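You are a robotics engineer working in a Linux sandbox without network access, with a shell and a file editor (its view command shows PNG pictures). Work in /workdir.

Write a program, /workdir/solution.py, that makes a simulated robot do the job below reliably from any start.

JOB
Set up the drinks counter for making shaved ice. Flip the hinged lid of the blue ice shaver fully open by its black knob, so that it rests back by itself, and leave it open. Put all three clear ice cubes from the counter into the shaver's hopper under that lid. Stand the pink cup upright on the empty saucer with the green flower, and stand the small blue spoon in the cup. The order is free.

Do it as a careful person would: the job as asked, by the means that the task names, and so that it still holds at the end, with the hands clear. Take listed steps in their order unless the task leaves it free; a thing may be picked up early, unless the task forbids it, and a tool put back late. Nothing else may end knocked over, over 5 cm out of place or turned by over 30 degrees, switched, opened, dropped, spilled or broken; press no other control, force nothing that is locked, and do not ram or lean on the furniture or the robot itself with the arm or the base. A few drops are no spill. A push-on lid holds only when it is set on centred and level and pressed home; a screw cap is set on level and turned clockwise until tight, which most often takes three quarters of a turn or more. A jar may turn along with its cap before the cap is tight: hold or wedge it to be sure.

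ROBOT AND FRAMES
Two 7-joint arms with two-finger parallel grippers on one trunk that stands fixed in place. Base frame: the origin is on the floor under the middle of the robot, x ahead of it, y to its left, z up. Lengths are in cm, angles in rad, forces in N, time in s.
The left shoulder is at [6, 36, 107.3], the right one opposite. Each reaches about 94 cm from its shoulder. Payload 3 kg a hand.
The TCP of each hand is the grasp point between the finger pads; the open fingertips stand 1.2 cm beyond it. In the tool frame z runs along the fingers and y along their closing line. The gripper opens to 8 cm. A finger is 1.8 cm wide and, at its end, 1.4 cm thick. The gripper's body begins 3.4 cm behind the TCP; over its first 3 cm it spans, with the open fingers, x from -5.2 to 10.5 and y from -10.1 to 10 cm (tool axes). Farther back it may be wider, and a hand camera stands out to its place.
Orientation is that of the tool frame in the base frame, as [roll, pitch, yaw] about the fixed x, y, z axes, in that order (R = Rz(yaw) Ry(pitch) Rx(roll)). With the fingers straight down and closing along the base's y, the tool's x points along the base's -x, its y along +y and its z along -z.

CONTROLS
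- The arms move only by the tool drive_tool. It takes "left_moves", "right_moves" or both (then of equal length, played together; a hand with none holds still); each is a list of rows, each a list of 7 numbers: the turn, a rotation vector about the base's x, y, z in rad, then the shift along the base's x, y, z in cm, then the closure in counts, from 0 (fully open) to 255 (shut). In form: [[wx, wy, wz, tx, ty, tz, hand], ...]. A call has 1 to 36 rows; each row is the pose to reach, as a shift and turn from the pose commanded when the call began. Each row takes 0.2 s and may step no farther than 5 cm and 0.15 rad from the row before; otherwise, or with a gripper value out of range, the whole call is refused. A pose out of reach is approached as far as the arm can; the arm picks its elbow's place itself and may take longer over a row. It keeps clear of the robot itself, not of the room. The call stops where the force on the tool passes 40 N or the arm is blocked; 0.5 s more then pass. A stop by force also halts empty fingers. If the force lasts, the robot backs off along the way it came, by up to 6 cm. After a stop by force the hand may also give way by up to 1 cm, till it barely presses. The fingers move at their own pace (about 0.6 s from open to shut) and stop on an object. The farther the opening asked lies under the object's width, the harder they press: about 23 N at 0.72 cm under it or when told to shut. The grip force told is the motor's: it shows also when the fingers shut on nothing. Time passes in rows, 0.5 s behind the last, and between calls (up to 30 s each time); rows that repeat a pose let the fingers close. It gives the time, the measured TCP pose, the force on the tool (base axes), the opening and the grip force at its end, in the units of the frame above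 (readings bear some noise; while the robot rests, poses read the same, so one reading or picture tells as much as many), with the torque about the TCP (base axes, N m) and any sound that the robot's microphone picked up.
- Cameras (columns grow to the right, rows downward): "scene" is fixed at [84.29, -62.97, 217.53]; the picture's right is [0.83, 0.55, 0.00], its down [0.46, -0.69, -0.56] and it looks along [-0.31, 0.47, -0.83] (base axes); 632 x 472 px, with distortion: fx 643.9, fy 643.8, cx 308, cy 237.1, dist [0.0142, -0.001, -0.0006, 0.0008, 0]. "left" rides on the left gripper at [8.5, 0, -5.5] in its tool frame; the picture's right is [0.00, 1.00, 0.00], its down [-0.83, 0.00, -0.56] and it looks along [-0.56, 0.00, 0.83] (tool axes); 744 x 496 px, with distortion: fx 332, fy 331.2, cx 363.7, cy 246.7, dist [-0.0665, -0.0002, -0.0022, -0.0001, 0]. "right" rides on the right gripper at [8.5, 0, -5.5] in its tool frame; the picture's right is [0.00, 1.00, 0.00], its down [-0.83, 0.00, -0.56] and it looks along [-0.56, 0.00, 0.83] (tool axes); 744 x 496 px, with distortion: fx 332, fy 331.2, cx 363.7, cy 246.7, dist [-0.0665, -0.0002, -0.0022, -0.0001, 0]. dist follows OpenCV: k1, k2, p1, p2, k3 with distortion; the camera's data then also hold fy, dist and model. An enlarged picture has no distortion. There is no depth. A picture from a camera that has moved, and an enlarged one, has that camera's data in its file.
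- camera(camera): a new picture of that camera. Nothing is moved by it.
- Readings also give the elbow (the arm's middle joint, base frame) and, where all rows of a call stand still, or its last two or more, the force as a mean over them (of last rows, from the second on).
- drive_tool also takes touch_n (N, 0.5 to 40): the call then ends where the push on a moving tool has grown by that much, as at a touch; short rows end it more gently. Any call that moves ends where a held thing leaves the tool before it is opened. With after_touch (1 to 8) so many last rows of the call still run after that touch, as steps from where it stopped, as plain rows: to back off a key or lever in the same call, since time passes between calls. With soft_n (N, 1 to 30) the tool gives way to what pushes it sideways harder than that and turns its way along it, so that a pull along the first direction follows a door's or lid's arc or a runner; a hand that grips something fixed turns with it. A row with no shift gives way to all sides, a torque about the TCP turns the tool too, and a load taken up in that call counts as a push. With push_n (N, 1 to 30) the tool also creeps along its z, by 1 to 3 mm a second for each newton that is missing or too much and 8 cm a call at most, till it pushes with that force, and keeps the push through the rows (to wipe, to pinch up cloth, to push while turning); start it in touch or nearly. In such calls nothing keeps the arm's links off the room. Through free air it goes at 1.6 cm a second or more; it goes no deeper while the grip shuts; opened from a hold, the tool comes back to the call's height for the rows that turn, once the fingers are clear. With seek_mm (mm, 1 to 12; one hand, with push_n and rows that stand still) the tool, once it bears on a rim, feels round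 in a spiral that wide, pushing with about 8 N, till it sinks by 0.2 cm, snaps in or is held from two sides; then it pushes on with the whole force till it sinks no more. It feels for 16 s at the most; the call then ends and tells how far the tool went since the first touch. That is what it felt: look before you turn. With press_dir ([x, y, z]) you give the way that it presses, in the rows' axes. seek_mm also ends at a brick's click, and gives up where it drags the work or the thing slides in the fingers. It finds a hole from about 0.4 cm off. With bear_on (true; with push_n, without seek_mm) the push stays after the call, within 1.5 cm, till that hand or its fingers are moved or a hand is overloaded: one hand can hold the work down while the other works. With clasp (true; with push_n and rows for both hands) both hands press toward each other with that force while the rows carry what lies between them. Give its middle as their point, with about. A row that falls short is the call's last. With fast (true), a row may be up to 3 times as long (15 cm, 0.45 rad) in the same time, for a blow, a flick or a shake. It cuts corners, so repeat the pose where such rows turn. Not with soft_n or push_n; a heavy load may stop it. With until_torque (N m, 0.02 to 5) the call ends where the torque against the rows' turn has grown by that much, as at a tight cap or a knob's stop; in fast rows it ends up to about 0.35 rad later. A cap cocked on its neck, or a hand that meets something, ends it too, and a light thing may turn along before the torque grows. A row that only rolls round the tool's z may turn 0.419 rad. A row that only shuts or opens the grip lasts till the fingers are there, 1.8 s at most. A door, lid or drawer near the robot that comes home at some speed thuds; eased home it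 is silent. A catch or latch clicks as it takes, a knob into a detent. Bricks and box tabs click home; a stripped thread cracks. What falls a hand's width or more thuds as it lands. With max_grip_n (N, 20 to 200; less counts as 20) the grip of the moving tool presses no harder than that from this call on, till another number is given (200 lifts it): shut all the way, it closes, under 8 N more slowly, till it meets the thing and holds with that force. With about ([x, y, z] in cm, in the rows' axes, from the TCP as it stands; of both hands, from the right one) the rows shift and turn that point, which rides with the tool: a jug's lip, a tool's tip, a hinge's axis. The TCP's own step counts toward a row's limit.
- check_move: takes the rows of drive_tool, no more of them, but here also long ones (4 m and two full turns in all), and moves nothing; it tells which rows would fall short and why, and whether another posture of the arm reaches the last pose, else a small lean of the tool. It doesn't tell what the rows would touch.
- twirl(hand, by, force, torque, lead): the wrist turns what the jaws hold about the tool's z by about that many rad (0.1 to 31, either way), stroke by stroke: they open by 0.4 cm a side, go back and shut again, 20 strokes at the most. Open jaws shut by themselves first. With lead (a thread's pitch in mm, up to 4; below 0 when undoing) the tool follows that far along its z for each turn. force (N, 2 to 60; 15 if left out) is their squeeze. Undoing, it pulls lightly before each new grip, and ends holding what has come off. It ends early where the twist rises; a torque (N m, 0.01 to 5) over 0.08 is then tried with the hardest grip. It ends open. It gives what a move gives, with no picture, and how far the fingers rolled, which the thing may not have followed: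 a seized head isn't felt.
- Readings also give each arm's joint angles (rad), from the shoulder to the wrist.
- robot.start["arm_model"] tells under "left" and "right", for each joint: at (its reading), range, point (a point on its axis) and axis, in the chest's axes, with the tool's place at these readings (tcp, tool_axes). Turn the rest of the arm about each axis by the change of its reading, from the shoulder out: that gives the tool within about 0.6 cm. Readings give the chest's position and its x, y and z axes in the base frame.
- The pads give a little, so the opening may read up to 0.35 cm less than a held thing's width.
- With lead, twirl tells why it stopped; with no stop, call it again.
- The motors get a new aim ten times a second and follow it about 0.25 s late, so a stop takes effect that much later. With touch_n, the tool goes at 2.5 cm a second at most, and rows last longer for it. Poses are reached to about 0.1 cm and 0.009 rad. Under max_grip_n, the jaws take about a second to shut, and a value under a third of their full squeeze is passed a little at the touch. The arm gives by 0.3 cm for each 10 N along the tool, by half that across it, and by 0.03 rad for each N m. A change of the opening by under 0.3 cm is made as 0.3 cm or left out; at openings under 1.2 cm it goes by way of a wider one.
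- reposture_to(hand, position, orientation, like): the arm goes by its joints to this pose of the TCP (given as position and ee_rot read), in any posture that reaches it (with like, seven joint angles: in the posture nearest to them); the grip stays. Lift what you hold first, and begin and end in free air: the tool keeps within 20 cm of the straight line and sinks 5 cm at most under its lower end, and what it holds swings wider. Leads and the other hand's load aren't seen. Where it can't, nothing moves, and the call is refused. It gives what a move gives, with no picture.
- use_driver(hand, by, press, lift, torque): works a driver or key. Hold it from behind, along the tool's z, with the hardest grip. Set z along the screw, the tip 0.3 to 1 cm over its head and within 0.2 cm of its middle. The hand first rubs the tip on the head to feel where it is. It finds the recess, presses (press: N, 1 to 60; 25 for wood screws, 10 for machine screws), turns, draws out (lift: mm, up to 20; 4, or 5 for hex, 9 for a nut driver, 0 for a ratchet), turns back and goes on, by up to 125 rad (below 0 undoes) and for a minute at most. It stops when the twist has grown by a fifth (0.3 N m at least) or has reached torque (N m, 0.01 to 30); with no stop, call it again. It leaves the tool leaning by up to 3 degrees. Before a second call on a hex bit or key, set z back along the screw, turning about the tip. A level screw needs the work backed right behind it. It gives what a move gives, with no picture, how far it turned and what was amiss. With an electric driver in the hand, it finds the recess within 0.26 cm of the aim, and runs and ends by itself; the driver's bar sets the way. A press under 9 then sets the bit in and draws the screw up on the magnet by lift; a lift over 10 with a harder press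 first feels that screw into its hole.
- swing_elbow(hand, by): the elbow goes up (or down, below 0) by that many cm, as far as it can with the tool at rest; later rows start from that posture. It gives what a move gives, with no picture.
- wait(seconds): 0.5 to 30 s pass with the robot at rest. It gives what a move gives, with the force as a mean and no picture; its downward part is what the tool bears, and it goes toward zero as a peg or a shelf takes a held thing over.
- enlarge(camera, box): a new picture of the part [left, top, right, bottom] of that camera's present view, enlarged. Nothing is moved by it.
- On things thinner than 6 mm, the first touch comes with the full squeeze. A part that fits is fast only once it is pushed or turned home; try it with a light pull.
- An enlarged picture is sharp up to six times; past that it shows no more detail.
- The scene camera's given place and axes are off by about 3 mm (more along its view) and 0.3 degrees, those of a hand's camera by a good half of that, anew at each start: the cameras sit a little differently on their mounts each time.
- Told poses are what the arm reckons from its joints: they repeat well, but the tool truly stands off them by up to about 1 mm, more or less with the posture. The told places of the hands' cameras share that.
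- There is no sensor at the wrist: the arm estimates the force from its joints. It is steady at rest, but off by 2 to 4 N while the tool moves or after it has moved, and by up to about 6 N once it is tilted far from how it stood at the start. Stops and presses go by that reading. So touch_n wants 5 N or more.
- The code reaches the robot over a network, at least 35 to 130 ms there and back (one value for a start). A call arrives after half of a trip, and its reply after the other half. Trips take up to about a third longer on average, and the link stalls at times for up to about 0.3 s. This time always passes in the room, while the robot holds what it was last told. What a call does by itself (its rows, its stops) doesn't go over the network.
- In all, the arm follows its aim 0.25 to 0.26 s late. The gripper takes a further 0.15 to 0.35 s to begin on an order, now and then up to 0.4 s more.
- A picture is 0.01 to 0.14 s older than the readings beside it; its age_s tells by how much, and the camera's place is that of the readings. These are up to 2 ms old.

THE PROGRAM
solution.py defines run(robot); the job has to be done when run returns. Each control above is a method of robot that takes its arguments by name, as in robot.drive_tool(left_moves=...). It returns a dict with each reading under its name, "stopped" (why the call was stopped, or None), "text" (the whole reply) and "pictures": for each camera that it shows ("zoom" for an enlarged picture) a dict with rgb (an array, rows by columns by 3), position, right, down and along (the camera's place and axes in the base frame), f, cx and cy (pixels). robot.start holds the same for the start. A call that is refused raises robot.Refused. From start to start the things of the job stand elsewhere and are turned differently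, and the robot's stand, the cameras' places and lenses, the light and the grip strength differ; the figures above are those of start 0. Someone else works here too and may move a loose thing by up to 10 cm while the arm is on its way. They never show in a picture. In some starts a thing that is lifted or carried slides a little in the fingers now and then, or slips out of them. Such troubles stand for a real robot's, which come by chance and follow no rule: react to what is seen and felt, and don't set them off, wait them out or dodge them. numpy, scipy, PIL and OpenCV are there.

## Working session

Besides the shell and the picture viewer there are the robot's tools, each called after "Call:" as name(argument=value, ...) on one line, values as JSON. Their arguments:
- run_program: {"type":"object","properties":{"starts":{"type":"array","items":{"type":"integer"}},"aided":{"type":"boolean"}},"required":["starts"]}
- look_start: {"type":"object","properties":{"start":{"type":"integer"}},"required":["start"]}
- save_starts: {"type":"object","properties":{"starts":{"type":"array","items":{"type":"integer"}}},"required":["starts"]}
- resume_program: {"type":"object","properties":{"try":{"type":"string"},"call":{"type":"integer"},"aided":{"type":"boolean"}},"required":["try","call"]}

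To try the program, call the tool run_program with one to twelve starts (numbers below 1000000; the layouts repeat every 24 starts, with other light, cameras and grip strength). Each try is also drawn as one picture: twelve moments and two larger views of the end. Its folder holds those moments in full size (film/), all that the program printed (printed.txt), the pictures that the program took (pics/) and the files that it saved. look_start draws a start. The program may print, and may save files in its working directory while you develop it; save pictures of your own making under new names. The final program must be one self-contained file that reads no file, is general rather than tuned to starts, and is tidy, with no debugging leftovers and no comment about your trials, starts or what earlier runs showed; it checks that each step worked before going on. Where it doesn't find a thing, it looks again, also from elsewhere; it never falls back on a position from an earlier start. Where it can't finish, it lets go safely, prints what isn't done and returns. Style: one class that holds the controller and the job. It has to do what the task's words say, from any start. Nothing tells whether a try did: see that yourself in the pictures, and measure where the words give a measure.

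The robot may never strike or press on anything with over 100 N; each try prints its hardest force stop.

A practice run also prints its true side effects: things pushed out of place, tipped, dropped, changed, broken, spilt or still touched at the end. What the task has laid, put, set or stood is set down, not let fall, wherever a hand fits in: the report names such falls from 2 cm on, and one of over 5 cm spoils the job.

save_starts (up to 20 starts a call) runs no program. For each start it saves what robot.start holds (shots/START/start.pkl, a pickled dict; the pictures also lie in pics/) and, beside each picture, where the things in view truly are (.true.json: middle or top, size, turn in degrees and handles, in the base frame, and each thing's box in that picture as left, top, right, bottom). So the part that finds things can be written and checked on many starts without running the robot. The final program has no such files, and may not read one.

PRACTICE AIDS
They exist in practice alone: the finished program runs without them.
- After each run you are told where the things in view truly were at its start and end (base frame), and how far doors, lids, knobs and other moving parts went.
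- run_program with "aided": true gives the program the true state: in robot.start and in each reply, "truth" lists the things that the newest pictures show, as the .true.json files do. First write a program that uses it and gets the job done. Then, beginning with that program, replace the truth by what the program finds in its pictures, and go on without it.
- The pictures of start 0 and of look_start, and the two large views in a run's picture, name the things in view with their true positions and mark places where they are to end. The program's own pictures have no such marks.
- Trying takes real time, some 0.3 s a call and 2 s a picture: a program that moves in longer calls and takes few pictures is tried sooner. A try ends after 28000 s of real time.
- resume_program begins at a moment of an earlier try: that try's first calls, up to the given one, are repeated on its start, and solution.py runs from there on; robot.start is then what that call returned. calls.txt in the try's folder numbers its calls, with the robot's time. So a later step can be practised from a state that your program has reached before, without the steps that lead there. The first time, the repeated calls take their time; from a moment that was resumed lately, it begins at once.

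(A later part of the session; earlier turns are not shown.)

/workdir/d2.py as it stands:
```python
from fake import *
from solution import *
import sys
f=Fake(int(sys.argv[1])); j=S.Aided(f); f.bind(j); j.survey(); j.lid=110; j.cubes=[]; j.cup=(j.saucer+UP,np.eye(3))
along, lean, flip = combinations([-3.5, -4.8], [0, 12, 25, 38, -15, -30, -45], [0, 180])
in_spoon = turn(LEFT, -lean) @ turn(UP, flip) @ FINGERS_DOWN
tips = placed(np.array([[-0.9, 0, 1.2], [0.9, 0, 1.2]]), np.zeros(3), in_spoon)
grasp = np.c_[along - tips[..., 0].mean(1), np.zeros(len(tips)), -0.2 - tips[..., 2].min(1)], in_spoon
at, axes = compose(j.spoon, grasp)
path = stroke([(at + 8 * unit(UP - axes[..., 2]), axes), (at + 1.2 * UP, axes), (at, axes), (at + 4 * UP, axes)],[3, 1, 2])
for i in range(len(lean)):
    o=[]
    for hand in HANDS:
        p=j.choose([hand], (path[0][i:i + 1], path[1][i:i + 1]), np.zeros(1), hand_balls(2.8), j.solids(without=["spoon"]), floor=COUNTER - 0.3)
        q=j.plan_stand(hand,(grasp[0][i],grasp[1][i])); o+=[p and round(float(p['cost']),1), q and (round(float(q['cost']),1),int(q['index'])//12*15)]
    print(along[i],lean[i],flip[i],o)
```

```bash
cd /workdir && cat src/p0_head.py src/p1_vision.py
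```

```text
"""Sets up the drinks counter: opens the ice shaver, loads the ice, stands the cup and the spoon.

Things are found by fitting their outlines to camera pictures. Each hand motion is picked from many
candidates by testing reach and clearance on a model of the arms and the counter. Lengths are in cm
and in the base frame; angles are in degrees unless they belong to joints or to rows.
"""
import itertools

import cv2
import numpy as np
from scipy import ndimage
from scipy.spatial import ConvexHull
from scipy.spatial.transform import Rotation

HANDS = ("left", "right")
SIDE = {"left": 1.0, "right": -1.0}
AHEAD, LEFT, UP = np.eye(3)
FINGERS_DOWN = np.diag([-1.0, 1.0, -1.0])

# The robot: full opening, wrist geometry, hand camera in the tool frame, postures that seed the IK.
OPEN = 8.0
WRIST_BACK, WRIST_OFFSET, WRIST_REACH = 20.7, 8.8, 71.3
CAMERA_AT = np.array([8.5, 0.0, -5.5])
CAMERA_AXES = np.array([[0.0, -0.8265, -0.563], [1.0, 0.0, 0.0], [0.0, -0.563, 0.8265]])
REST_POSTURE = np.array([-0.35, -0.75, 0.0, 1.95, 0.0, 1.75, -0.9])
SEEDS = np.array([[-1.1, 0.5, 1.3, 1.7, -0.6, 1.2, 0.0], [-0.5, 0.3, 0.6, 1.7, -0.2, 1.2, 0.0],
                  [0.0, 0.2, 0.0, 1.7, 0.0, 1.2, 0.0], [0.5, 0.3, -0.6, 1.7, 0.2, 1.2, 0.0],
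                  [1.1, 0.5, -1.3, 1.7, 0.6, 1.2, 0.0], [0.0, 0.2, 0.0, 1.7, 1.4, 1.5, 0.0],
                  [0.0, 0.2, 0.0, 1.7, -1.4, 1.5, 0.0]])
# Balls round the forearm with all joints at zero: link, offset from the wrist (y inward), radius.
ARM_BALLS = np.array([[3, 8.2, 5, -38.4, 6.5], [3, 8.2, -5, -38.4, 6.5], [3, 2, 0, -32, 6.5],
                      [4, 0, 0, -26, 6.2], [4, 0, 0, -21, 6.2], [4, 0, 3, -16.5, 5.5],
                      [4, 0, 7.5, -13, 3.8], [4, 0, 8.5, -9.5, 3.6], [4, 0, 8.5, -5.5, 4.2],
                      [4, 0, 7.5, 0, 5.6], [4, 0, 3.5, 0, 5.5], [5, 0, -0.5, 0, 5.7],
                      [5, -4.4, 0, 0, 5.3]])

# The furniture and the things. The shaver's points are given from the middle of its foot.
COUNTER, COUNTER_DEPTH = 90.0, 57.5
HINGE = np.array([5.7, 0.0, 26.4])
KNOB = np.array([-3.0, 0.0, 28.55])
KNOB_WIDTH, LID_OPEN, LID_STAYS = 2.2, 110.0, 68.0
HOPPER_FLOOR, HOPPER_HALF = 20.4, 4.8
CUBE_HALF = np.array([1.4, 1.4, 1.3])
CUBES = 3
CUP_HEIGHT, CUP_RIM, CUP_FOOT, CUP_FLOOR = 6.6, 4.9, 3.25, 0.4
SAUCER_RADIUS, SAUCER_HEIGHT, SAUCER_WELL = 8.5, 2.0, 1.0
SPOON_HALF = 7.0
SPOON_BALLS = np.array([[x, 0, 0.3, 0.5] for x in np.arange(-6.5, 6.6, 1.0)] + [[5, y, 0, 0.2] for y in (-1.2, 1.2)])


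def unit(vector):
    vector = np.asarray(vector, float)
    return vector / np.linalg.norm(vector, axis=-1, keepdims=True)


def turn(axis, degrees):
    """Rotation matrices about one or many unit axes by one or many angles."""
    vectors = np.asarray(axis, float) * np.radians(degrees)[..., None]
    return Rotation.from_rotvec(vectors.reshape(-1, 3)).as_matrix().reshape(vectors.shape + (3,))


def turn_between(start, end):
    """Rotation vectors, in base axes, that lead from one orientation to the other."""
    relative = end @ np.swapaxes(start, -1, -2)
    return Rotation.from_matrix(relative.reshape(-1, 3, 3)).as_rotvec().reshape(relative.shape[:-1])


def apply(rotations, vectors):
    return np.einsum("...ij,...j->...i", rotations, vectors)


def axes_along(z, x_hint):
    """Right-handed axes with the given z, and x as near to the hint as can be."""
    z = unit(z)
    y = unit(np.cross(z, x_hint))
    return np.stack([np.cross(y, z), y, np.broadcast_to(z, y.shape)], -1)


def heading(degrees):
    return turn(UP, degrees)[..., 0]


def combinations(*choices):
    """One array per list of choices; together they run through every combination."""
    return np.array(list(itertools.product(*choices)), float).T


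def stroke(poses, steps):
    """Fills in waypoints between key poses (position, axes), each of them one or a batch."""
    shape = np.broadcast_shapes(*[np.shape(p)[:-1] for p, _ in poses], *[r.shape[:-2] for _, r in poses])
    poses = [(np.broadcast_to(p, shape + (3,)), np.broadcast_to(r, shape + (3, 3))) for p, r in poses]
    points, axes = [poses[0][0]], [poses[0][1]]
    for (p0, r0), (p1, r1), count in zip(poses, poses[1:], steps):
        swing = turn_between(r0, r1)
        for share in np.arange(1, count + 1) / count:
            points.append(p0 + share * (p1 - p0))
            axes.append(turn(swing, np.degrees(share)) @ r0)
    return np.stack(points, -2), np.stack(axes, -3)


def box(low, high, origin=np.zeros(3), axes=np.eye(3)):
    """A solid is (centre, axes, half sizes, whether it is round about its z)."""
    low, high = np.array(low, float), np.array(high, float)
    return origin + axes @ (low + high) / 2, axes, (high - low) / 2, False


def rod(start, end, radius, origin=np.zeros(3), axes=np.eye(3)):
    start, end = origin + axes @ np.array(start, float), origin + axes @ np.array(end, float)
    length = np.linalg.norm(end - start)
    return (start + end) / 2, axes_along(end - start, [0.48, 0.6, 0.64]), np.array([radius, radius, length / 2]), True


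COUNTER_SOLID = box([0, -150, 0], [200, 150, COUNTER])


def gaps(points, radii, solids, cap=6.0):
    """Least distance, up to the cap, from each set of balls (..., n, 3) to the solids."""
    flat = np.ascontiguousarray(points.reshape(-1, 3).T, np.float32)
    low, high = flat.min(1), flat.max(1)
    within = cap + np.max(radii)
    nearest = np.full(flat.shape[1], within, np.float32)
    for centre, axes, half, is_round in solids:
        extent = np.abs(axes) @ half + within
        if np.any(centre - extent > high) or np.any(centre + extent < low):
            continue
        x, y, z = np.abs(axes.T.astype(np.float32) @ flat - (centre @ axes).astype(np.float32)[:, None])
        beyond = [np.sqrt(x * x + y * y) - float(half[0])] if is_round else [x - float(half[0]), y - float(half[1])]
        beyond.append(z - float(half[2]))
        outside = np.sqrt(sum(np.maximum(d, 0) ** 2 for d in beyond))
        np.minimum(nearest, outside + np.minimum(np.maximum.reduce(beyond), 0), out=nearest)
    return np.minimum((nearest.reshape(points.shape[:-1]) - radii).min(-1), cap)


def hand_balls(width):
    """Balls (x, y, z, radius) in the tool frame that trace the fingers, hand, camera and wrist."""
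    profile = [(0, 1.2), (1.4, 1.2), (0, 0.2), (1.75, 0.2), (0, -0.8), (2.1, -0.8), (2.4, -1.6), (2.7, -2.4)]
    balls = [(x, side * (width / 2 + y), z, 0) for side in (-1, 1) for y, z in profile for x in (-0.95, 0.95)]
    balls += [(x, y, -3.4, 0) for x in (-2.1, 0, 2.1) for y in np.linspace(-10.2, 10.2, 17)]
    balls += [(0, y, z, 2.6) for y in np.linspace(-8, 8, 7) for z in (-6.2, -9.4, -12.4)]
    balls += [(-5, y, z, 0.3) for y in (-1.7, 1.7) for z in (-4.4, -7.8)]
    balls += [(9.3, -1, -6.6, 2.1), (9.3, 1, -6.6, 2.1), (6.3, 0, -8, 1.2), (4, 0, -9, 1.2)]
    balls += [(0, 0, z, 5.0) for z in (-14, -17.5, -21.5, -25.5)]
    return np.array(balls)


def placed(points, positions, axes):
    """Points (n, 3) of a frame, in base coordinates, for one pose of that frame or a batch."""
    return points @ np.swapaxes(axes, -1, -2) + np.asarray(positions)[..., None, :]


def viewpoint(eye, target, picture_top):
    """The tool pose that puts the hand's camera at the eye, looking at the target."""
    axes = axes_along(target - eye, np.cross(target - eye, picture_top)) @ CAMERA_AXES.T
    return eye - axes @ CAMERA_AT, axes


def compose(frame, pose):
    """A pose (position, axes) that is given in a frame, in the coordinates that the frame is given in."""
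    return frame[0] + apply(frame[1], pose[0]), frame[1] @ pose[1]


def inverse(frame):
    back = np.swapaxes(frame[1], -1, -2)
    return -apply(back, frame[0]), back


def levelled(axes):
    """The axes, turned by the shortest way until their z points up."""
    lean = np.cross(axes[:, 2], UP) + 1e-9
    return turn(unit(lean), np.degrees(np.arccos(np.clip(axes[2, 2], -1, 1)))) @ axes


def circle(radius, height, count=24):
    return heading(np.arange(count) * 360 / count) * radius + height * UP


def cube_corners():
    return combinations(*[(-1, 1)] * 3).T * CUBE_HALF


def as_balls(points, radius=0.0):
    return np.c_[points, np.full(len(points), radius)]


def project(view, points):
    """Pixel coordinates of points in a picture, and their depths."""
    x, y, depth = np.moveaxis((points - view["position"]) @ np.array([view["right"], view["down"], view["along"]]).T, -1, 0)
    x, y = x / np.maximum(depth, 0.1), y / np.maximum(depth, 0.1)
    if "dist" in view:
        k1, k2, p1, p2, k3 = view["dist"]
        square = np.minimum(x * x + y * y, 3.0)
        scale = 1 + square * (k1 + square * (k2 + square * k3)) + 2 * (p1 * y + p2 * x)
        x, y = x * scale + p2 * square, y * scale + p1 * square
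    return np.stack([view["f"] * x + view["cx"], view.get("fy", view["f"]) * y + view["cy"]], -1), depth


def look_up(image, pixels):
    """The image's values at pixel coordinates (n, 2); zero outside of it."""
    padded = np.zeros((len(pixels) // 1024 + 1, 1024, 2), np.float32)
    padded.reshape(-1, 2)[:len(pixels)] = np.clip(pixels, -9, 9999)
    return cv2.remap(image, padded, None, cv2.INTER_LINEAR).reshape(-1, *image.shape[2:])[:len(pixels)]


def paint_map(view, name, scale):
    """How well each pixel shows a paint, from 0 to 1. Ice shows as a little bluer than what lies round it."""
    key = name, round(np.log2(scale)) if name == "ice" else 0
    if key not in view:
        rgb = cv2.GaussianBlur(view["rgb"].astype(np.float32), (0, 0), 0.7) + 6
        if name == "ice":
            blue = cv2.GaussianBlur(np.log(rgb[..., 2] / rgb[..., 0]), (0, 0), 0.15 * 2 ** key[1])
            coarse = cv2.resize(blue, None, fx=2.0 ** -key[1], fy=2.0 ** -key[1], interpolation=cv2.INTER_AREA)
            around = cv2.resize(ndimage.median_filter(coarse, 9), blue.shape[::-1])
            view[key] = np.clip((blue - around) * np.sign(0.4 - around) / 0.04, 0, 1) * (np.abs(blue) < 0.5)
        else:
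            middle, spread, palest = PAINTS[name]
            hue, saturation, _ = cv2.split(cv2.cvtColor(rgb, cv2.COLOR_RGB2HSV))
            off = np.abs((hue - middle + 180) % 360 - 180)
            view[key] = np.clip(2.5 - 1.5 * off / spread, 0, 1) * np.clip((saturation - palest) / 0.15, 0, 1)
    return view[key]


def edge_map(view, blur, faint):
    """Edges as vectors at twice their angle, of length 1 on a clear edge.

    faint gives the steps in brightness and in colour, both as logarithms, that are only just an edge.
    """
    key = round(2 * np.log2(max(blur, 1.0))), faint
    if key not in view:
        blur = 2 ** (key[0] / 2)
        red, green, blue = cv2.split(np.log(cv2.GaussianBlur(view["rgb"].astype(np.float32), (0, 0), blur) + 12))
        field = 0
        for layer in (green / faint[0], (red - green) / faint[1], (blue - green) / faint[1]):
            down, right = np.gradient(2.5 * blur * layer)
            field = field + np.dstack([down * down - right * right, -2 * right * down])
        strongest = ndimage.maximum_filter(np.hypot(field[..., 0], field[..., 1]), 2 * round(1.2 * blur) + 1)
        view[key] = (field / (strongest[..., None] + 1)).astype(np.float32)
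    return view[key]


def blue_slope(view, blur):
    """The way in which the picture grows bluer, of length 1 on a step that is only just clear."""
    key = "blue", round(2 * np.log2(max(blur, 1.0)))
    if key not in view:
        blur = 2 ** (key[1] / 2)
        red, _, blue = cv2.split(np.log(cv2.GaussianBlur(view["rgb"].astype(np.float32), (0, 0), blur) + 12))
        slope = np.dstack(np.gradient(2.5 * blur * (blue - red))[::-1])
        view[key] = (slope / 0.02 * (np.linalg.norm(slope, axis=2, keepdims=True) < 0.3)).astype(np.float32)
    return view[key]


def pieces(start, end, normals, step):
    """Cuts an edge into pieces: the middle and span of each, and the normals of the two faces that meet in it."""
    count = int(np.ceil(np.linalg.norm(end - start) / step))
    return [[start + (i + 0.5) / count * (end - start), (end - start) / count, *normals] for i in range(count)]


def outline(*bodies, step=0.7):
    """Pieces of the edges of convex bodies, which are given by their corners."""
    edges = []
    for corners in bodies:
        hull = ConvexHull(corners)
        for face, corner in np.argwhere(hull.neighbors > np.arange(len(hull.neighbors))[:, None]):
            normals = hull.equations[[face, hull.neighbors[face, corner]], :3]
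            if normals[0] @ normals[1] < 0.9999:
                start, end = corners[np.delete(hull.simplices[face], corner)]
                edges += pieces(start, end, normals[::1 if np.cross(*normals) @ (end - start) > 0 else -1], step)
    return np.array(edges)


def drawn(*lines, step=0.7):
    """Pieces of lines that show from all sides; a line is given by its corners."""
    return np.array([piece for line in lines for start, end in zip(line, line[1:]) for piece in pieces(start, end, (UP, -UP), step)])


def ring(radius, height):
    return circle(radius, height, 36)[np.arange(-1, 36)]


def block(low, high, bevel=0.0):
    """Corners of a block with bevelled edges."""
    middle, half = np.add(high, low) / 2, np.subtract(high, low) / 2
    signs = combinations(*[(-1, 1)] * 3).T
    return np.concatenate([middle + signs * (half - bevel * (1 - axis)) for axis in np.eye(3)[:3 if bevel else 1]])


def roller(start, end, radius):
    """Corners of a cylinder."""
    start, end = np.array(start, float), np.array(end, float)
    ring = circle(radius, 0, 16) @ axes_along(end - start, [0.48, 0.6, 0.64]).T
    return np.r_[start + ring, end + ring]


def depth_map(view, solids):
    """For each pixel, how far the sight is free before it meets the box round one of the solids."""
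    height, width = view["rgb"].shape[:2]
    x, y = np.meshgrid(np.arange(2, width, 5) - view["cx"], np.arange(2, height, 5) - view["cy"])
    bend = view.get("dist", [0.0])[0] * (x * x + y * y) / view["f"] ** 2
    sideways = (x[..., None] * view["right"] + y[..., None] * view["down"]) / view["f"]
    rays = view["along"] + sideways * (1 - bend + 3 * bend ** 2)[..., None]
    depth = np.full(x.shape, 999.0)
    for centre, axes, half, _ in solids:
        eye, pace = (view["position"] - centre) @ axes, 1 / (rays @ axes + 1e-9)
        enter = np.maximum.reduce(np.moveaxis(-eye * pace - half * np.abs(pace), -1, 0))
        leave = np.minimum.reduce(np.moveaxis(-eye * pace + half * np.abs(pace), -1, 0))
        depth = np.where((0 < enter) & (enter < leave), np.minimum(depth, enter), depth)
    return cv2.resize(depth.astype(np.float32), (width, height), interpolation=cv2.INTER_NEAREST)


def pixels_per_cm(view, positions):
    return view["f"] / np.linalg.norm(np.reshape(positions, (-1, 3)).mean(0) - view["position"])


def unhidden(view, pixels, depth):
    return look_up(view["depth"], pixels.reshape(-1, 2)).reshape(depth.shape) > np.where(depth > 2, depth - 1.2, np.inf)


def edge_match(views, looks, frames, blur):
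    """For a batch of frames, how well the outline that a thing would have lies on edges in the pictures.

    Parts that are out of sight do not count, unless all pictures together show less than one outline.
    """
    positions, axes = frames
    middles, spans, first, second = np.moveaxis(looks["edges"], 1, 0)
    matched, in_sight, whole = np.zeros(len(positions)), np.zeros(len(positions)), np.inf
    for view in views:
        scale = pixels_per_cm(view, positions)
        eye = apply(np.swapaxes(axes, 1, 2), view["position"] - positions)
        facing = [eye @ normals.T > np.sum(middles * normals, 1) for normals in (first, second)]
        frame, piece = np.nonzero(facing[0] != facing[1])
        (start, depth), (end, _) = (project(view, placed(middles + side * spans, positions, axes)[frame, piece])
                                    for side in (-0.5, 0.5))
        length, pixels = np.linalg.norm(end - start, axis=1) + 1e-6, (start + end) / 2
        right, down = (end - start).T / length * np.where(facing[0][frame, piece], 1, -1)
        field = look_up(edge_map(view, blur * scale, looks["faint"]), pixels).T
        match = field[0] * (right * right - down * down) + field[1] * 2 * right * down
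        if "ice" in looks["paint"]:
            rise = look_up(blue_slope(view, max(blur, 0.15) * scale), pixels).T
            match = (match + np.tanh(rise[0] * down - rise[1] * right)) / 2
        weight = length * unhidden(view, pixels, depth) / np.sqrt(scale)
        matched += np.bincount(frame, match * weight, len(positions))
        in_sight += np.bincount(frame, weight, len(positions))
        whole = min(whole, np.sqrt(scale) * np.linalg.norm(spans, axis=1)[piece].sum() / len(positions))
    return matched / np.maximum(in_sight, looks["in_sight"] * whole)


def paint_match(views, paints, frames):
    """For a batch of frames, the share of a thing's painted spots in sight that show their paint."""
    matched, in_sight = 0.0, 0.0
    for view, (name, spots) in itertools.product(views, paints.items()):
        scale = pixels_per_cm(view, frames[0])
        pixels, depth = project(view, placed(spots, *frames))
        weight = np.sqrt(scale) * unhidden(view, pixels, depth)
        matched += np.sum(weight * look_up(paint_map(view, name, scale), pixels.reshape(-1, 2)).reshape(depth.shape), 1)
        in_sight += weight.sum(1)
    return matched / np.maximum(in_sight, 1 + sum(len(spots) for spots in paints.values()))
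```

```bash
cd /workdir && cat src/p1b_looks.py src/p3a_find.py src/p3_look.py src/aided.py
```

```text
MACHINES = ("shaver", "legs", "hopper", "lid", "grater")
# Edges (y, z) of a fully open finger on the side that faces the hand's camera.
FINGER_LINES = [[(4.05, 0.96), (5.43, 0.97), (5.43, -0.48)], [(4.94, 0.95), (4.95, -0.53), (3.95, -0.52)],
                [(5.58, -0.56), (6.64, -2.15), (6.64, -2.8)], [(5.86, -2.14), (4.8, -0.56), (3.89, -1.54), (4.49, -2.73)]]
# Paints: hue, its spread, and the least saturation.
PAINTS = {"pink": (340, 14, 0.3), "teal": (208, 12, 0.15), "navy": (224, 13, 0.14), "green": (125, 45, 0.15),
          "orange": (12, 16, 0.15), "wood": (33, 8, 0.28)}
# How things look: their edges and the faintest that count; spots that show a paint, and the weight of the paint.
# For a search, the height of a thing's frame over its foot, the step of the grid and the turns that are tried.
LOOKS = {
    "fingers": {"edges": drawn(*[np.array([[0.9, side * y, z] for y, z in line]) for line in FINGER_LINES for side in (-1, 1)], step=0.3),
                "in_sight": 0.5, "faint": (0.15, 0.3), "paint": {}, "by_paint": 0.0},
    "cube": {"edges": outline(block(-CUBE_HALF, CUBE_HALF, 0.25), step=0.85), "in_sight": 0.75, "faint": (0.04, 0.03),
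             "paint": {"ice": np.r_[[np.zeros(3)], circle(1.0, 0, 8)]}, "by_paint": 0.0,
             "play": [0.5, 0, 0.5, 0, 12, 0], "sure": 0.55, "height": CUBE_HALF[2], "grid": 0.4, "yaws": np.arange(0, 90, 15)},
    "cup": {"edges": outline(np.r_[circle(4.97, 6.5), circle(CUP_FOOT, 0)], step=1.2), "in_sight": 0.5, "faint": (1.0, 0.2),
            "paint": {"pink": np.r_[[3 * UP], circle(4.2, 5.8, 12), circle(2.9, 1.0, 8)]}, "by_paint": 0.5,
            "play": [0.5, 0.1, 0.7, 2, 16, 2], "sure": 0.58, "height": 0.0, "grid": 1.0, "yaws": [0]},
    "saucer": {"edges": drawn(ring(7.9, 2.05), ring(8.4, 1.9), ring(4.5, 1.05), step=1.5),
               "in_sight": 0.5, "faint": (0.3, 0.1), "paint": {"green": circle(2.6, 1.0, 18), "orange": circle(8.1, 1.95, 36)},
               "by_paint": 0.5, "sure": 0.4, "height": 0.0, "grid": 0.6, "yaws": [0]},
    "spoon": {"edges": outline(np.array([[x, side * y, z] for x, y in ((-7, 0.5), (3, 0.22)) for side in (-1, 1) for z in (-0.2, 0)]),
                               np.r_[circle(1, 0.15, 16), circle(0.5, -0.2, 16)] * [2, 1.4, 1] + 5.1 * AHEAD),
              "in_sight": 0.5, "faint": (1.0, 0.2), "by_paint": 0.5,
              "paint": {"navy": np.r_[circle(0.8, 0, 6) + 5 * AHEAD, np.linspace(-6.5 * AHEAD, 6.5 * AHEAD, 14)]},
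              "play": [3.5, 0.05, 0.3, 0, 18, 1], "sure": 0.48, "height": 0.2, "grid": 0.6, "yaws": np.arange(0, 360, 5)},
    "shaver": {"edges": outline(block([-10, -9, 0], [10, 9, 1.3], 0.35), block([-6, -6, 16], [6, 6, 20], 0.4),
                                block([-5.5, -5.5, 20], [5.5, 5.5, 26], 0.3), roller([0, -8.4, 26.5], [0, -16, 26.5], 1.2), step=1.0),
               "in_sight": 0.5, "faint": (0.15, 0.1), "by_paint": 0.3,
               "paint": {"teal": np.r_[[18 * UP], block([-8, -7, 1], [8, 7, 1.4]), block([-5, -5, 17], [5, 5, 19])],
                         "wood": np.linspace([0, -9, 26.5], [0, -15.5, 26.5], 6)},
               "sure": 0.25, "height": 0.0, "grid": 1.2, "yaws": np.arange(-40, 41, 8)},
    "lid": {"edges": outline(block([-5.3, -5.45, 26.2], [5.5, 5.45, 26.6]), roller(KNOB - 0.4 * UP, KNOB + 0.3 * UP, 1.05)),
            "in_sight": 0.5, "faint": (0.15, 0.1), "paint": {"teal": block([-4.4, -4.4, 26.2], [4.4, 4.4, 26.5])}, "by_paint": 0.2, "sure": 0.3},
    "grater": {"edges": outline(roller([0, 0, 0], [0, 0, 1], 7), roller([-9.8, 0, 15.5], [3, 0, 15.5], 4.3),
                                block([-7.35, -3.45, 19], [-0.55, 3.45, 25.5]), roller([5.5, 0, 23], [11.8, 0, 23], 1.2), step=1.0),
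               "in_sight": 0.5, "faint": (0.15, 0.1), "paint": {"wood": np.linspace([8.5, 0, 23], [11, 0, 23], 3)}, "by_paint": 0.15,
               "sure": 0.3, "height": 0.0, "grid": 1.0, "yaws": np.arange(-40, 41, 8)},
}


    # ---------------------------------------------------------------- finding things in pictures

    def limbs(self, hand):
        """Solids that fit the arm closely, to tell what it hides from a camera."""
        balls, tool = self.forearm(hand, self.joints(hand))
        elbow, wrist, half = balls[:2].mean(0), balls[10], self.width(hand) / 2
        fingers = [box([-1.1, side * middle - thick, low], [1.1, side * middle + thick, high], *tool) for side in (-1, 1)
                   for middle, thick, low, high in ((half + 1.0, 1.1, -1.2, 1.3), (half + 1.9, 1.6, -3.5, -1.0))]
        return fingers + [rod(self.arms[hand]["points"][0], elbow, 6.5), rod(elbow, wrist, 6.5),
                          box([-5, -5, -27], [5, 5, -12], *tool), box([-2.7, -10.3, -13], [2.7, 10.3, -3.3], *tool),
                          box([3, -3.2, -9.5], [11.5, 3.2, -4.5], *tool)]

    def as_view(self, picture, camera):
        """A picture that was just taken, with its camera's place corrected and with what the robot hides in it."""
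        view = {key: np.array(value) if isinstance(value, (list, tuple)) else value for key, value in picture.items()}
        if camera in HANDS:
            view["position"] = view["position"] + self.pose(camera)[1] @ self.mount[camera]
        view["robot"] = depth_map(view, self.limbs("left") + self.limbs("right"))
        return view

    def check_mount(self, hand, view):
        """Measures, on the open fingers, how far the hand's camera sits off its told place."""
        tool, unhidden = self.pose(hand), dict(view, depth=np.full_like(view["robot"], 999))
        seen, merit = self.fit([unhidden], "fingers", tool, [0.2, 0.2, 0.2, 0, 0, 0], (0.2, 0.1, 0.05, 0.03), tool)
        if merit > 0.35:
            self.mount[hand] += (tool[0] - seen[0]) @ tool[1]

    def mind_cover(self, views, names=MACHINES, cup=None):
        """Marks in the pictures what is hidden by the robot, the named things and a cup in the given frame."""
        solids = self.solids(only=names) + ([rod([0, 0, 1], [0, 0, CUP_HEIGHT], CUP_RIM - 0.6, *cup)] if cup else [])
        for view in views:
            view["depth"] = np.minimum(view["robot"], depth_map(view, solids))

    def merit(self, views, name, frames, blur):
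        edges, paint = edge_match(views, LOOKS[name], frames, blur), paint_match(views, LOOKS[name]["paint"], frames)
        return (1 - LOOKS[name]["by_paint"]) * edges + LOOKS[name]["by_paint"] * paint

    def fit(self, views, name, frame, spread, blurs=(0.3, 0.15, 0.08), about=None, first_tries=90):
        """Improves a thing's frame by a narrowing random search. Gives the frame and its merit.

        The spread gives the doubt in the shifts along, and the turns about, the axes of about.
        """
        about = about or (frame[0], np.eye(3))
        own = compose(inverse(about), frame)
        mean, spread, count = np.zeros(6), np.array(spread, float), first_tries
        for blur in np.repeat(blurs, 3):
            tries = mean + spread * np.r_[np.zeros((1, 6)), self.random.normal(size=(count, 6))]
            merits = self.merit(views, name, compose(about, compose((tries[:, :3], turn(tries[:, 3:], 1.0)), own)), blur)
            best = tries[np.argsort(-merits)[:8]]
            mean, count = np.average(best, 0, 1 / np.arange(1, 9) ** 2), 90
            spread = 0.35 * spread + 0.65 * np.minimum(1.3 * best.std(0), spread)
        return compose(about, compose((mean[:3], turn(mean[3:], 1.0)), own)), merits.max()

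    def ground(self, points, margin=0.0):
        """How far the shaver's foot or the saucer would raise a thing at these places."""
        height = np.zeros(len(points))
        if self.shaver is not None:
            height[np.all(np.abs((points - self.shaver[0]) @ self.shaver[1])[:, :2] < np.add([10, 9], margin), 1)] = 1.4
        if self.saucer is not None:
            height[np.linalg.norm(points[:, :2] - self.saucer[:2], axis=1) < SAUCER_RADIUS - 2 + 3 * margin] = SAUCER_WELL
        return height

    def search(self, views, name, near=None, count=3, bare_counter=False):
        """Tries a thing all over the counter, or near a place. Gives the best frames with their merits."""
        looks = LOOKS[name]
        low, high = ((18, -45), (95, 55)) if near is None else (near[:2] - 16, near[:2] + 16)
        x, y = np.meshgrid(*[np.arange(a, b, looks["grid"]) for a, b in zip(low, high)])
        places = np.c_[x.ravel(), y.ravel(), np.full(x.size, COUNTER + looks["height"])]
        if self.front is not None:
            places = places[self.over_counter(places, 0.0)]
        if bare_counter:
            places = places[self.ground(places, 1.0) == 0]
        elif name in ("cube", "cup", "spoon"):
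            places[:, 2] += self.ground(places)
        if not len(places):
            return []
        paint, (anchor, *_) = next(iter(looks["paint"].items()))
        shown = paint_match(views, {paint: anchor[None] * UP}, (places, np.eye(3)))
        places = places[np.argsort(-shown)[:np.clip(np.sum(shown > 0.2), 1, 24000 // len(looks["yaws"]))]]
        axes = np.tile(turn(UP, looks["yaws"]), (len(places), 1, 1))
        positions = np.repeat(places, len(looks["yaws"]), 0) - axes @ (anchor * [1, 1, 0])
        merits = np.concatenate([self.merit(views, name, (positions[part], axes[part]), 0.5 * looks["grid"])
                                 for part in np.array_split(np.arange(len(axes)), len(axes) // 3000 + 1)])
        found = []
        while len(found) < count and merits.max() > -1:
            best = np.argmax(merits)
            found.append(self.refit(views, name, (positions[best], axes[best])))
            merits[np.linalg.norm(positions - positions[best], axis=1) < 2.5] = -1
        return sorted(found, key=lambda pair: -pair[1])

    def refit(self, views, name, frame):
        """Fits a thing that stands on its ground from a rough frame."""
        grid, yaws = LOOKS[name]["grid"], LOOKS[name]["yaws"]
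        return self.fit(views, name, frame, [0.6 * grid, 0.6 * grid, 0, 0, 0, np.ptp(yaws[:2]) / 2], grid * np.array([0.4, 0.2, 0.1]))

    def find(self, views, name, guesses=(), near=None):
        """The frame in which the pictures show a thing, or None. Guesses are favoured a little."""
        fitted = [self.refit(views, name, guess) for guess in guesses if guess is not None]
        found = [(frame, merit + 0.1) for frame, merit in fitted] + self.search(views, name, near)
        frame, merit = max(found, key=lambda pair: pair[1], default=(None, 0))
        return frame if merit > LOOKS[name]["sure"] else None

    def find_counter(self, views):
        """The counter's front edge and its right end are where the light top ends above the dark floor."""
        def edge(places, across, along, span):
            points = COUNTER * UP + places[:, None, None] * across + span[:, None] * along
            total = count = 0
            for view in views:
                light = np.log(cv2.GaussianBlur(view["rgb"][..., 1].astype(np.float32), (0, 0), 0.8) + 12)
                inner, outer = project(view, points + 0.8 * across), project(view, points - 0.2 * across)
                seen = unhidden(view, *inner) & unhidden(view, *outer)
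                step = look_up(light, inner[0].reshape(-1, 2)) - look_up(light, outer[0].reshape(-1, 2))
                total, count = total + np.sum(np.clip(step, -0.5, 0.5).reshape(seen.shape) * seen, 1), count + seen.sum(1)
            return places[np.argmax(total / np.maximum(count, len(span)))]

        x, y, _ = self.shaver[0]
        self.front = edge(np.arange(14, x - 12, 0.5), AHEAD, LEFT, y + np.arange(-10, 50))
        self.end = edge(y - np.arange(9, 45, 0.5), LEFT, AHEAD, self.front + np.arange(1, 45))

    def find_shaver(self, views):
        """Refits the shaver, or looks for it round about, and measures the angle of its lid."""
        self.mind_cover(views, ["grater"])
        frame, merit = self.fit(views, "shaver", self.shaver, [0.3, 0.3, 0, 0, 0, 0.7])
        frame = frame if merit > LOOKS["shaver"]["sure"] else self.find(views, "shaver", near=self.shaver[0])
        if frame is None:
            raise RuntimeError("the shaver was not seen")
        self.shaver = frame
        angles = np.arange(-3, LID_OPEN + 8, 0.5)
        merits = self.merit(views, "lid", self.lid_frame(angles), 0.2)
        if merits.max() < LOOKS["lid"]["sure"]:
            raise RuntimeError("the lid was not seen")
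        self.lid = np.clip(angles[np.argmax(merits)], 0, LID_OPEN)

    def find_cubes(self, views, near=None, bare_counter=True):
        """Frames and merits of what look like cubes, the likeliest first."""
        self.mind_cover(views, cup=self.cup)
        found = []
        for frame, merit in self.search(views, "cube", near, 6, bare_counter):
            merit -= 0.1 * sum(np.linalg.norm(frame[0] - place) < 1.5 for place in self.false_cubes)
            if merit > LOOKS["cube"]["sure"] and all(np.linalg.norm(frame[0] - other[0]) > 2.3 for other, _ in found):
                found.append((frame, merit))
        return sorted(found, key=lambda pair: -pair[1])

    def find_cup(self, views, near=None):
        self.mind_cover(views)
        return self.find(views, "cup", near=near)

    def find_saucer(self, views, cup, near=None):
        """The middle of the saucer's foot, or None. The cup may stand on it and hide the flower."""
        self.mind_cover(views, cup=cup)
        guesses = [(np.r_[place[:2], COUNTER], np.eye(3)) for place in (self.saucer, cup and cup[0]) if place is not None]
        frame = self.find(views, "saucer", guesses, near)
        return frame and frame[0]

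    def find_lying_spoon(self, views, near=None):
        self.mind_cover(views, cup=self.cup)
        lying = self.spoon is not None and self.spoon[1][2, 2] > 0.99
        return self.find(views, "spoon", [self.spoon] if lying else [], near)

    def find_leaning_spoon(self, views):
        """The frame of the spoon if it leans in the cup, else None."""
        self.mind_cover(views)
        bearing, slope = combinations(np.arange(0, 360, 4), [38, 43, 48])
        axes = turn(UP, bearing) @ turn(LEFT, slope)
        positions = self.cup[0] + 2.9 * heading(bearing) + 0.25 * UP - SPOON_HALF * axes[..., 0]
        best = np.argmax(self.merit(views, "spoon", (positions, axes), 0.3))
        frame, merit = self.fit(views, "spoon", (positions[best], axes[best]), [0.3, 0.3, 0.15, 2, 2, 4], (0.25, 0.12))
        return frame if merit > LOOKS["spoon"]["sure"] / 2 else None

    def find_load(self, views, hand):
        """Measures how the held thing has slid and pivoted in the fingers. Gives how far it has strayed."""
        load, was, tool = self.load[hand], self.held_frame(hand), self.pose(hand)
        name, about = load["name"], (tool[0], was[1] if load["name"] == "spoon" else tool[1])
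        self.mind_cover(views, ["shaver", "lid", "grater"])
        still = self.fit(views, name, was, [0.12, 0.08, 0.12, 1, 2, 1], (0.2, 0.1), about)
        slid = self.fit(views, name, was, LOOKS[name]["play"], (0.5, 0.25, 0.1), about, first_tries=2000)
        frame, merit = slid if slid[1] > still[1] + 0.06 else still
        if merit < 0.6 * LOOKS[name]["sure"]:
            return 0.0
        self.hold(hand, name, compose(inverse(frame), tool), load["shape"], load["widths"])
        return np.linalg.norm(placed(load["shape"][:, :3], *frame) - placed(load["shape"][:, :3], *was), axis=1).max()

    # ---------------------------------------------------------------- looking

    def shoot(self, camera, around=None, radius=None):
        """A new picture; with a point and a radius, an enlarged one of that much of the view."""
        if around is None:
            return self.robot.camera(camera=camera)["pictures"][camera]
        lens = dict(self.robot.start["pictures"][camera])
        if camera in HANDS:
            lens["position"], axes = compose(self.pose(camera), (CAMERA_AT, CAMERA_AXES))
            lens["right"], lens["down"], lens["along"] = axes.T
        middle, depth = project(lens, around)
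        size = np.array(lens["rgb"].shape[1::-1])
        if depth < 5 or np.any(middle < 0) or np.any(middle > size):
            return None
        half = size / 2 * np.clip(lens["f"] * radius / depth / (size[1] / 2), 1 / 6, 0.95)
        middle = np.clip(middle, half, size - 1 - half)
        corners = [int(value) for value in np.r_[middle - half, middle + half]]
        return self.robot.enlarge(camera=camera, box=corners)["pictures"]["zoom"]

    def view_from(self, target, distance, bearings, elevations, cost_of=None, hands=HANDS):
        """Brings a hand's camera to where it has a free sight of the target. Gives the hand."""
        bearing, elevation, top, spin = combinations(bearings, elevations, [-1, 1], [0, -45, 45])
        outward = apply(turn(UP, bearing) @ turn(LEFT, elevation), -AHEAD)
        eye = target + distance * outward
        picture_top = apply(turn(outward, spin), top[:, None] * apply(turn(UP, bearing) @ turn(LEFT, elevation), UP))
        position, axes = viewpoint(eye, target, picture_top)
        sight = target + np.linspace(8, distance, 12)[:, None] * outward[:, None]
        cost = np.abs(elevation - elevations[0]) / 20 + np.abs(bearing - bearings[0]) / 60 + np.abs(spin) / 90
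        cost += 5 * np.maximum(2.5 - gaps(sight, 0.0, self.solids(without=["hopper", "cubes"])), 0)
        plan = self.choose(hands, (position[:, None], axes[:, None]), cost, hand_balls(OPEN), self.solids(), margin=2.5)
        return self.begin(plan)[0]



import pickle, time, builtins
def print(*a):
    if __name__=='solution' and __import__('sys').argv[0].endswith(('fake.py','d1.py','d2.py')): return builtins.print(*a)
    with open('log.txt','a') as f: builtins.print(*a,file=f)
    if str(a[0]).startswith(('NOT','Setb')): builtins.print(*a)
class Aided(ShavedIceSetup):
    """dev only: truth instead of vision; takes the pictures the final program would take"""
    n=0
    def shoot(self,camera,around=None,radius=None,tag=''):
        r=self.robot; 
        class Tap:
            start=r.start
            def camera(s,**k): s.rep=r.camera(**k); return s.rep
            def enlarge(s,**k): s.rep=r.enlarge(**k); return s.rep
        t=Tap(); self.robot=t
        try: v=super().shoot(camera,around,radius)
        finally: self.robot=r
        if v is not None:
            self.truth=t.rep['truth']; self.n+=1
            if type(r).__name__!='Fake':
                pickle.dump(dict(view={k:(x if k!='rgb' else cv2.imencode('.png',x)[1]) for k,x in v.items()},truth=self.truth,tag=tag,camera=camera,joints={h:self.joints(h) for h in HANDS},poses={h:self.pose(h) for h in HANDS},widths={h:self.width(h) for h in HANDS},load=dict(self.load),t=self.reading['t']),open('shot%03d_%s_%s.pkl'%(self.n,tag,camera),'wb'))
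        return v
    def things(self,name,src=None): return [t for t in (src or self.truth) if t['name']==name and 'centre' in t]
    def absorb(self,src=None):
        held=[l['name'] for l in self.load.values() if l]
        for t in self.things('ice shaver lid',src):
            self.shaver=(np.array(t['pivot'])-HINGE,np.eye(3)); self.lid=t['now']
            self.grater=(self.shaver[0]+[4,38,0],np.eye(3))
        for t in self.things('sundae cup',src):
            if 'cup' not in held: self.cup=(np.array(t['centre'])-3.3*UP,turn(LEFT,float(t['tilt'])))
        for t in self.things('talavera saucer',src):
            if t['centre'][1]<self.shaver[0][1]+50: self.saucer=np.r_[t['centre'][:2],COUNTER]
        for t in self.things('enamel spoon',src):
            if 'spoon' not in held: self.spoon=(np.array(t['centre']),turn(UP,t['yaw'])@turn(LEFT,float(t['tilt'])))
    def absorb_cubes(self,src=None,near=None):
        for t in self.things('ice cube',src):
            c=np.array(t['centre'])
            if c[2]>95: continue
            self.cubes=[k for k in self.cubes if np.linalg.norm(k[0]-c)>2.5]+[(c,turn(UP,t['yaw']))]
    def survey(self):
        self.absorb(self.robot.start['truth']); self.absorb_cubes(self.robot.start['truth'])
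        x=self.shaver[0][0]; self.end=self.shaver[0][1]-22
        self.front=x-28.5 if abs(x/5-round(x/5))<0.01 and x<67 else {74.7:31.5,69.7:31.5,74.3:31.5,68.6:26.5,70.0:36.5,63.5:21.5,68.2:26.5,69.4:26.5,78.8:36.5,78.0:36.5,68.9:26.5}[round(x,1)]
        for hand,eye in (('right',[50,-20,141.]),('left',[56,15,141.])):
            p,a=viewpoint(np.array(eye),np.array(eye)-50*UP,AHEAD)
            plan=self.choose([hand],(p[None,None],a[None,None]),np.zeros(1),hand_balls(OPEN),self.solids())
            self.travel(hand,plan['joints'][0])
        for c in HANDS:
            self.shoot(c,tag='top'); self.absorb(); self.absorb_cubes()
        for c,pt in (('left',[66,12,90.]),('right',[50,0,90.])): self.shoot(c,np.array(pt),19,tag='topzoom')
        for k in self.cubes: self.shoot('left',k[0],7,tag='cubezoom')
        self.shoot('right',self.shaver[0]+26*UP,12,tag='shavertop')
        self.first=True
    def overview(self): return [self.shoot(c,tag='over') for c in ('scene',)+tuple(h for h in HANDS if np.abs(self.joints(h)-self.parked[h]).max()<0.1)]
    def find_tableware(self,views): self.absorb()
    def inspect_shaver(self):
        h=self.view_from(self.shaver[0]+26*UP,30,[35,15,55,-35,-15],[40,30,55]); self.shoot(h,tag='shaver'); self.absorb()
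        self.shoot(self.other(h),self.shaver[0]+26*UP,16,tag='shaverfar'); self.absorb(); print('  lid',self.lid)
    def look_again_at_shaver(self,hand):
        self.shoot(hand,tag='knobclose' if self.load[hand] is None else 'overhopper'); return 0
    def inspect_hopper(self):
        h=self.view_from(self.shaver[0]+22*UP,20,[0,-25,25],[70,60,80,50]); self.shoot(h,self.shaver[0]+22*UP,8,tag='hopper'); self.absorb()
        self.in_hopper=[(np.array(t['centre']),turn(UP,t['yaw'])) for t in self.things('ice cube') if t['centre'][2]>108]
        print('  hopper',[np.round(c-self.shaver[0],1).tolist() for c,_ in self.in_hopper])
    def search_cubes(self):
        for h in HANDS: self.park(h)
        for c in ('scene',)+HANDS: self.shoot(c,tag='search'); self.absorb_cubes()
        if not self.cubes: raise RuntimeError('no cube')
    def look_again_at_cube(self,hand,frame):
        self.shoot(hand,tag='cubeclose'); self.cubes=[c for c in self.cubes if c is not frame]; self.absorb(); self.absorb_cubes()
        self.cubes.sort(key=lambda c:np.linalg.norm(c[0]-frame[0]))
        if not self.cubes: raise RuntimeError('cube gone')
        return np.linalg.norm(self.cubes[0][0]-frame[0])
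    def look_again_at_cup(self,hand,frame):
        self.shoot(hand,tag='cupclose'); self.absorb(); return np.linalg.norm(self.cup[0]-frame[0])
    def look_again_at_spoon(self,hand,frame):
        self.shoot(hand,tag='spoonclose'); self.absorb(); return np.linalg.norm(self.spoon[0]-frame[0])
    def look_at_cup_and_saucer(self,hand):
        self.shoot(hand,tag='cupheld'); self.absorb(); self.shoot(self.other(hand),self.saucer+5*UP,14,tag='cupheldfar'); self.absorb()
        print('  cup held',np.round(self.held_frame(hand)[0]+3.3*UP,1),[(t['centre'],t['tilt']) for t in self.things('sundae cup')])
    def look_at_spoon_and_cup(self,hand):
        was=self.cup[0]; f=self.held_frame(hand)
        self.shoot(hand,tag='spoonheld'); self.absorb(); self.shoot('scene',f[0]-4*UP,14,tag='spoonheldfar'); self.shoot(self.other(hand),f[0]-4*UP,14,tag='spoonheldfar'); self.absorb()
        print('  spoon held',np.round(f[0],1),[(t['centre'],t['tilt']) for t in self.things('enamel spoon')])
        return np.linalg.norm(self.cup[0]-was)
    def inspect_cup(self):
        h=self.view_from(self.cup[0]+5*UP,24,[0,-40,40,-80,80],[70,60,50]); self.shoot(h,tag='cupdone'); self.absorb()
    def final_look(self):
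        self.clear_hands(); self.overview(); self.absorb()
    def choose(self,*a,**k):
        t=time.process_time(); p=super().choose(*a,**k)
        import inspect
        if time.process_time()-t>4.0: print('   choose',inspect.stack()[1][3],a[0],len(a[2]),'%.1fs'%(time.process_time()-t),p and (p['hand'],round(float(p['cost']),2),np.round(p['joints'][0],1).tolist()))
        return p
    def route(self,hand,goal):
        t=time.process_time(); r=super().route(hand,goal)
        if len(r)>3: print('   route',hand,len(r),'%.1fs'%(time.process_time()-t))
        return r
    def plan_swing(self):
        p=super().plan_swing(); print('  swing to',p and round(p['last'])); return p
    def plan_release(self,*a):
        p=super().plan_release(*a); a[2]>4.2 and print('  release',a[0],p and p['fall']); return p
    def plan_spoon_grasp(self):
        p=super().plan_spoon_grasp(); print('  spoon grasp',p and (p['hand'],np.round(p['grasp'][0],1).tolist(),round(p['grasp'][1][0,2],2),round(p['grasp'][1][0,0],1)).__repr__().replace('np.float64','')); return p
    def check_hold(self,hand):
        w=self.width(hand); l=self.load[hand]
        if abs(w-l.get('w',9))>0.08: print('   width',l['name'],w,self.reading['t'])
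        l['w']=w; super().check_hold(hand)
    def attempt(self,step):
        print('STEP',step.__name__,self.reading['t']); return super().attempt(step)
    def settle(self,hand,reply,position,axes):
        ok=super().settle(hand,reply,position,axes)
        extra=[l for l in reply['text'].split('\n') if l.startswith('heard')]
        if extra or (not ok and 'as much as was asked' not in str(reply['stopped'])): print('   settle',reply['t'],hand,str(reply['stopped'])[:90],np.round(position,1),reply[hand+'_position'],reply[hand+'_contact_force'],reply[hand+'_grip_width'],extra)
        return ok
def run(robot):
    Aided(robot).run()
```

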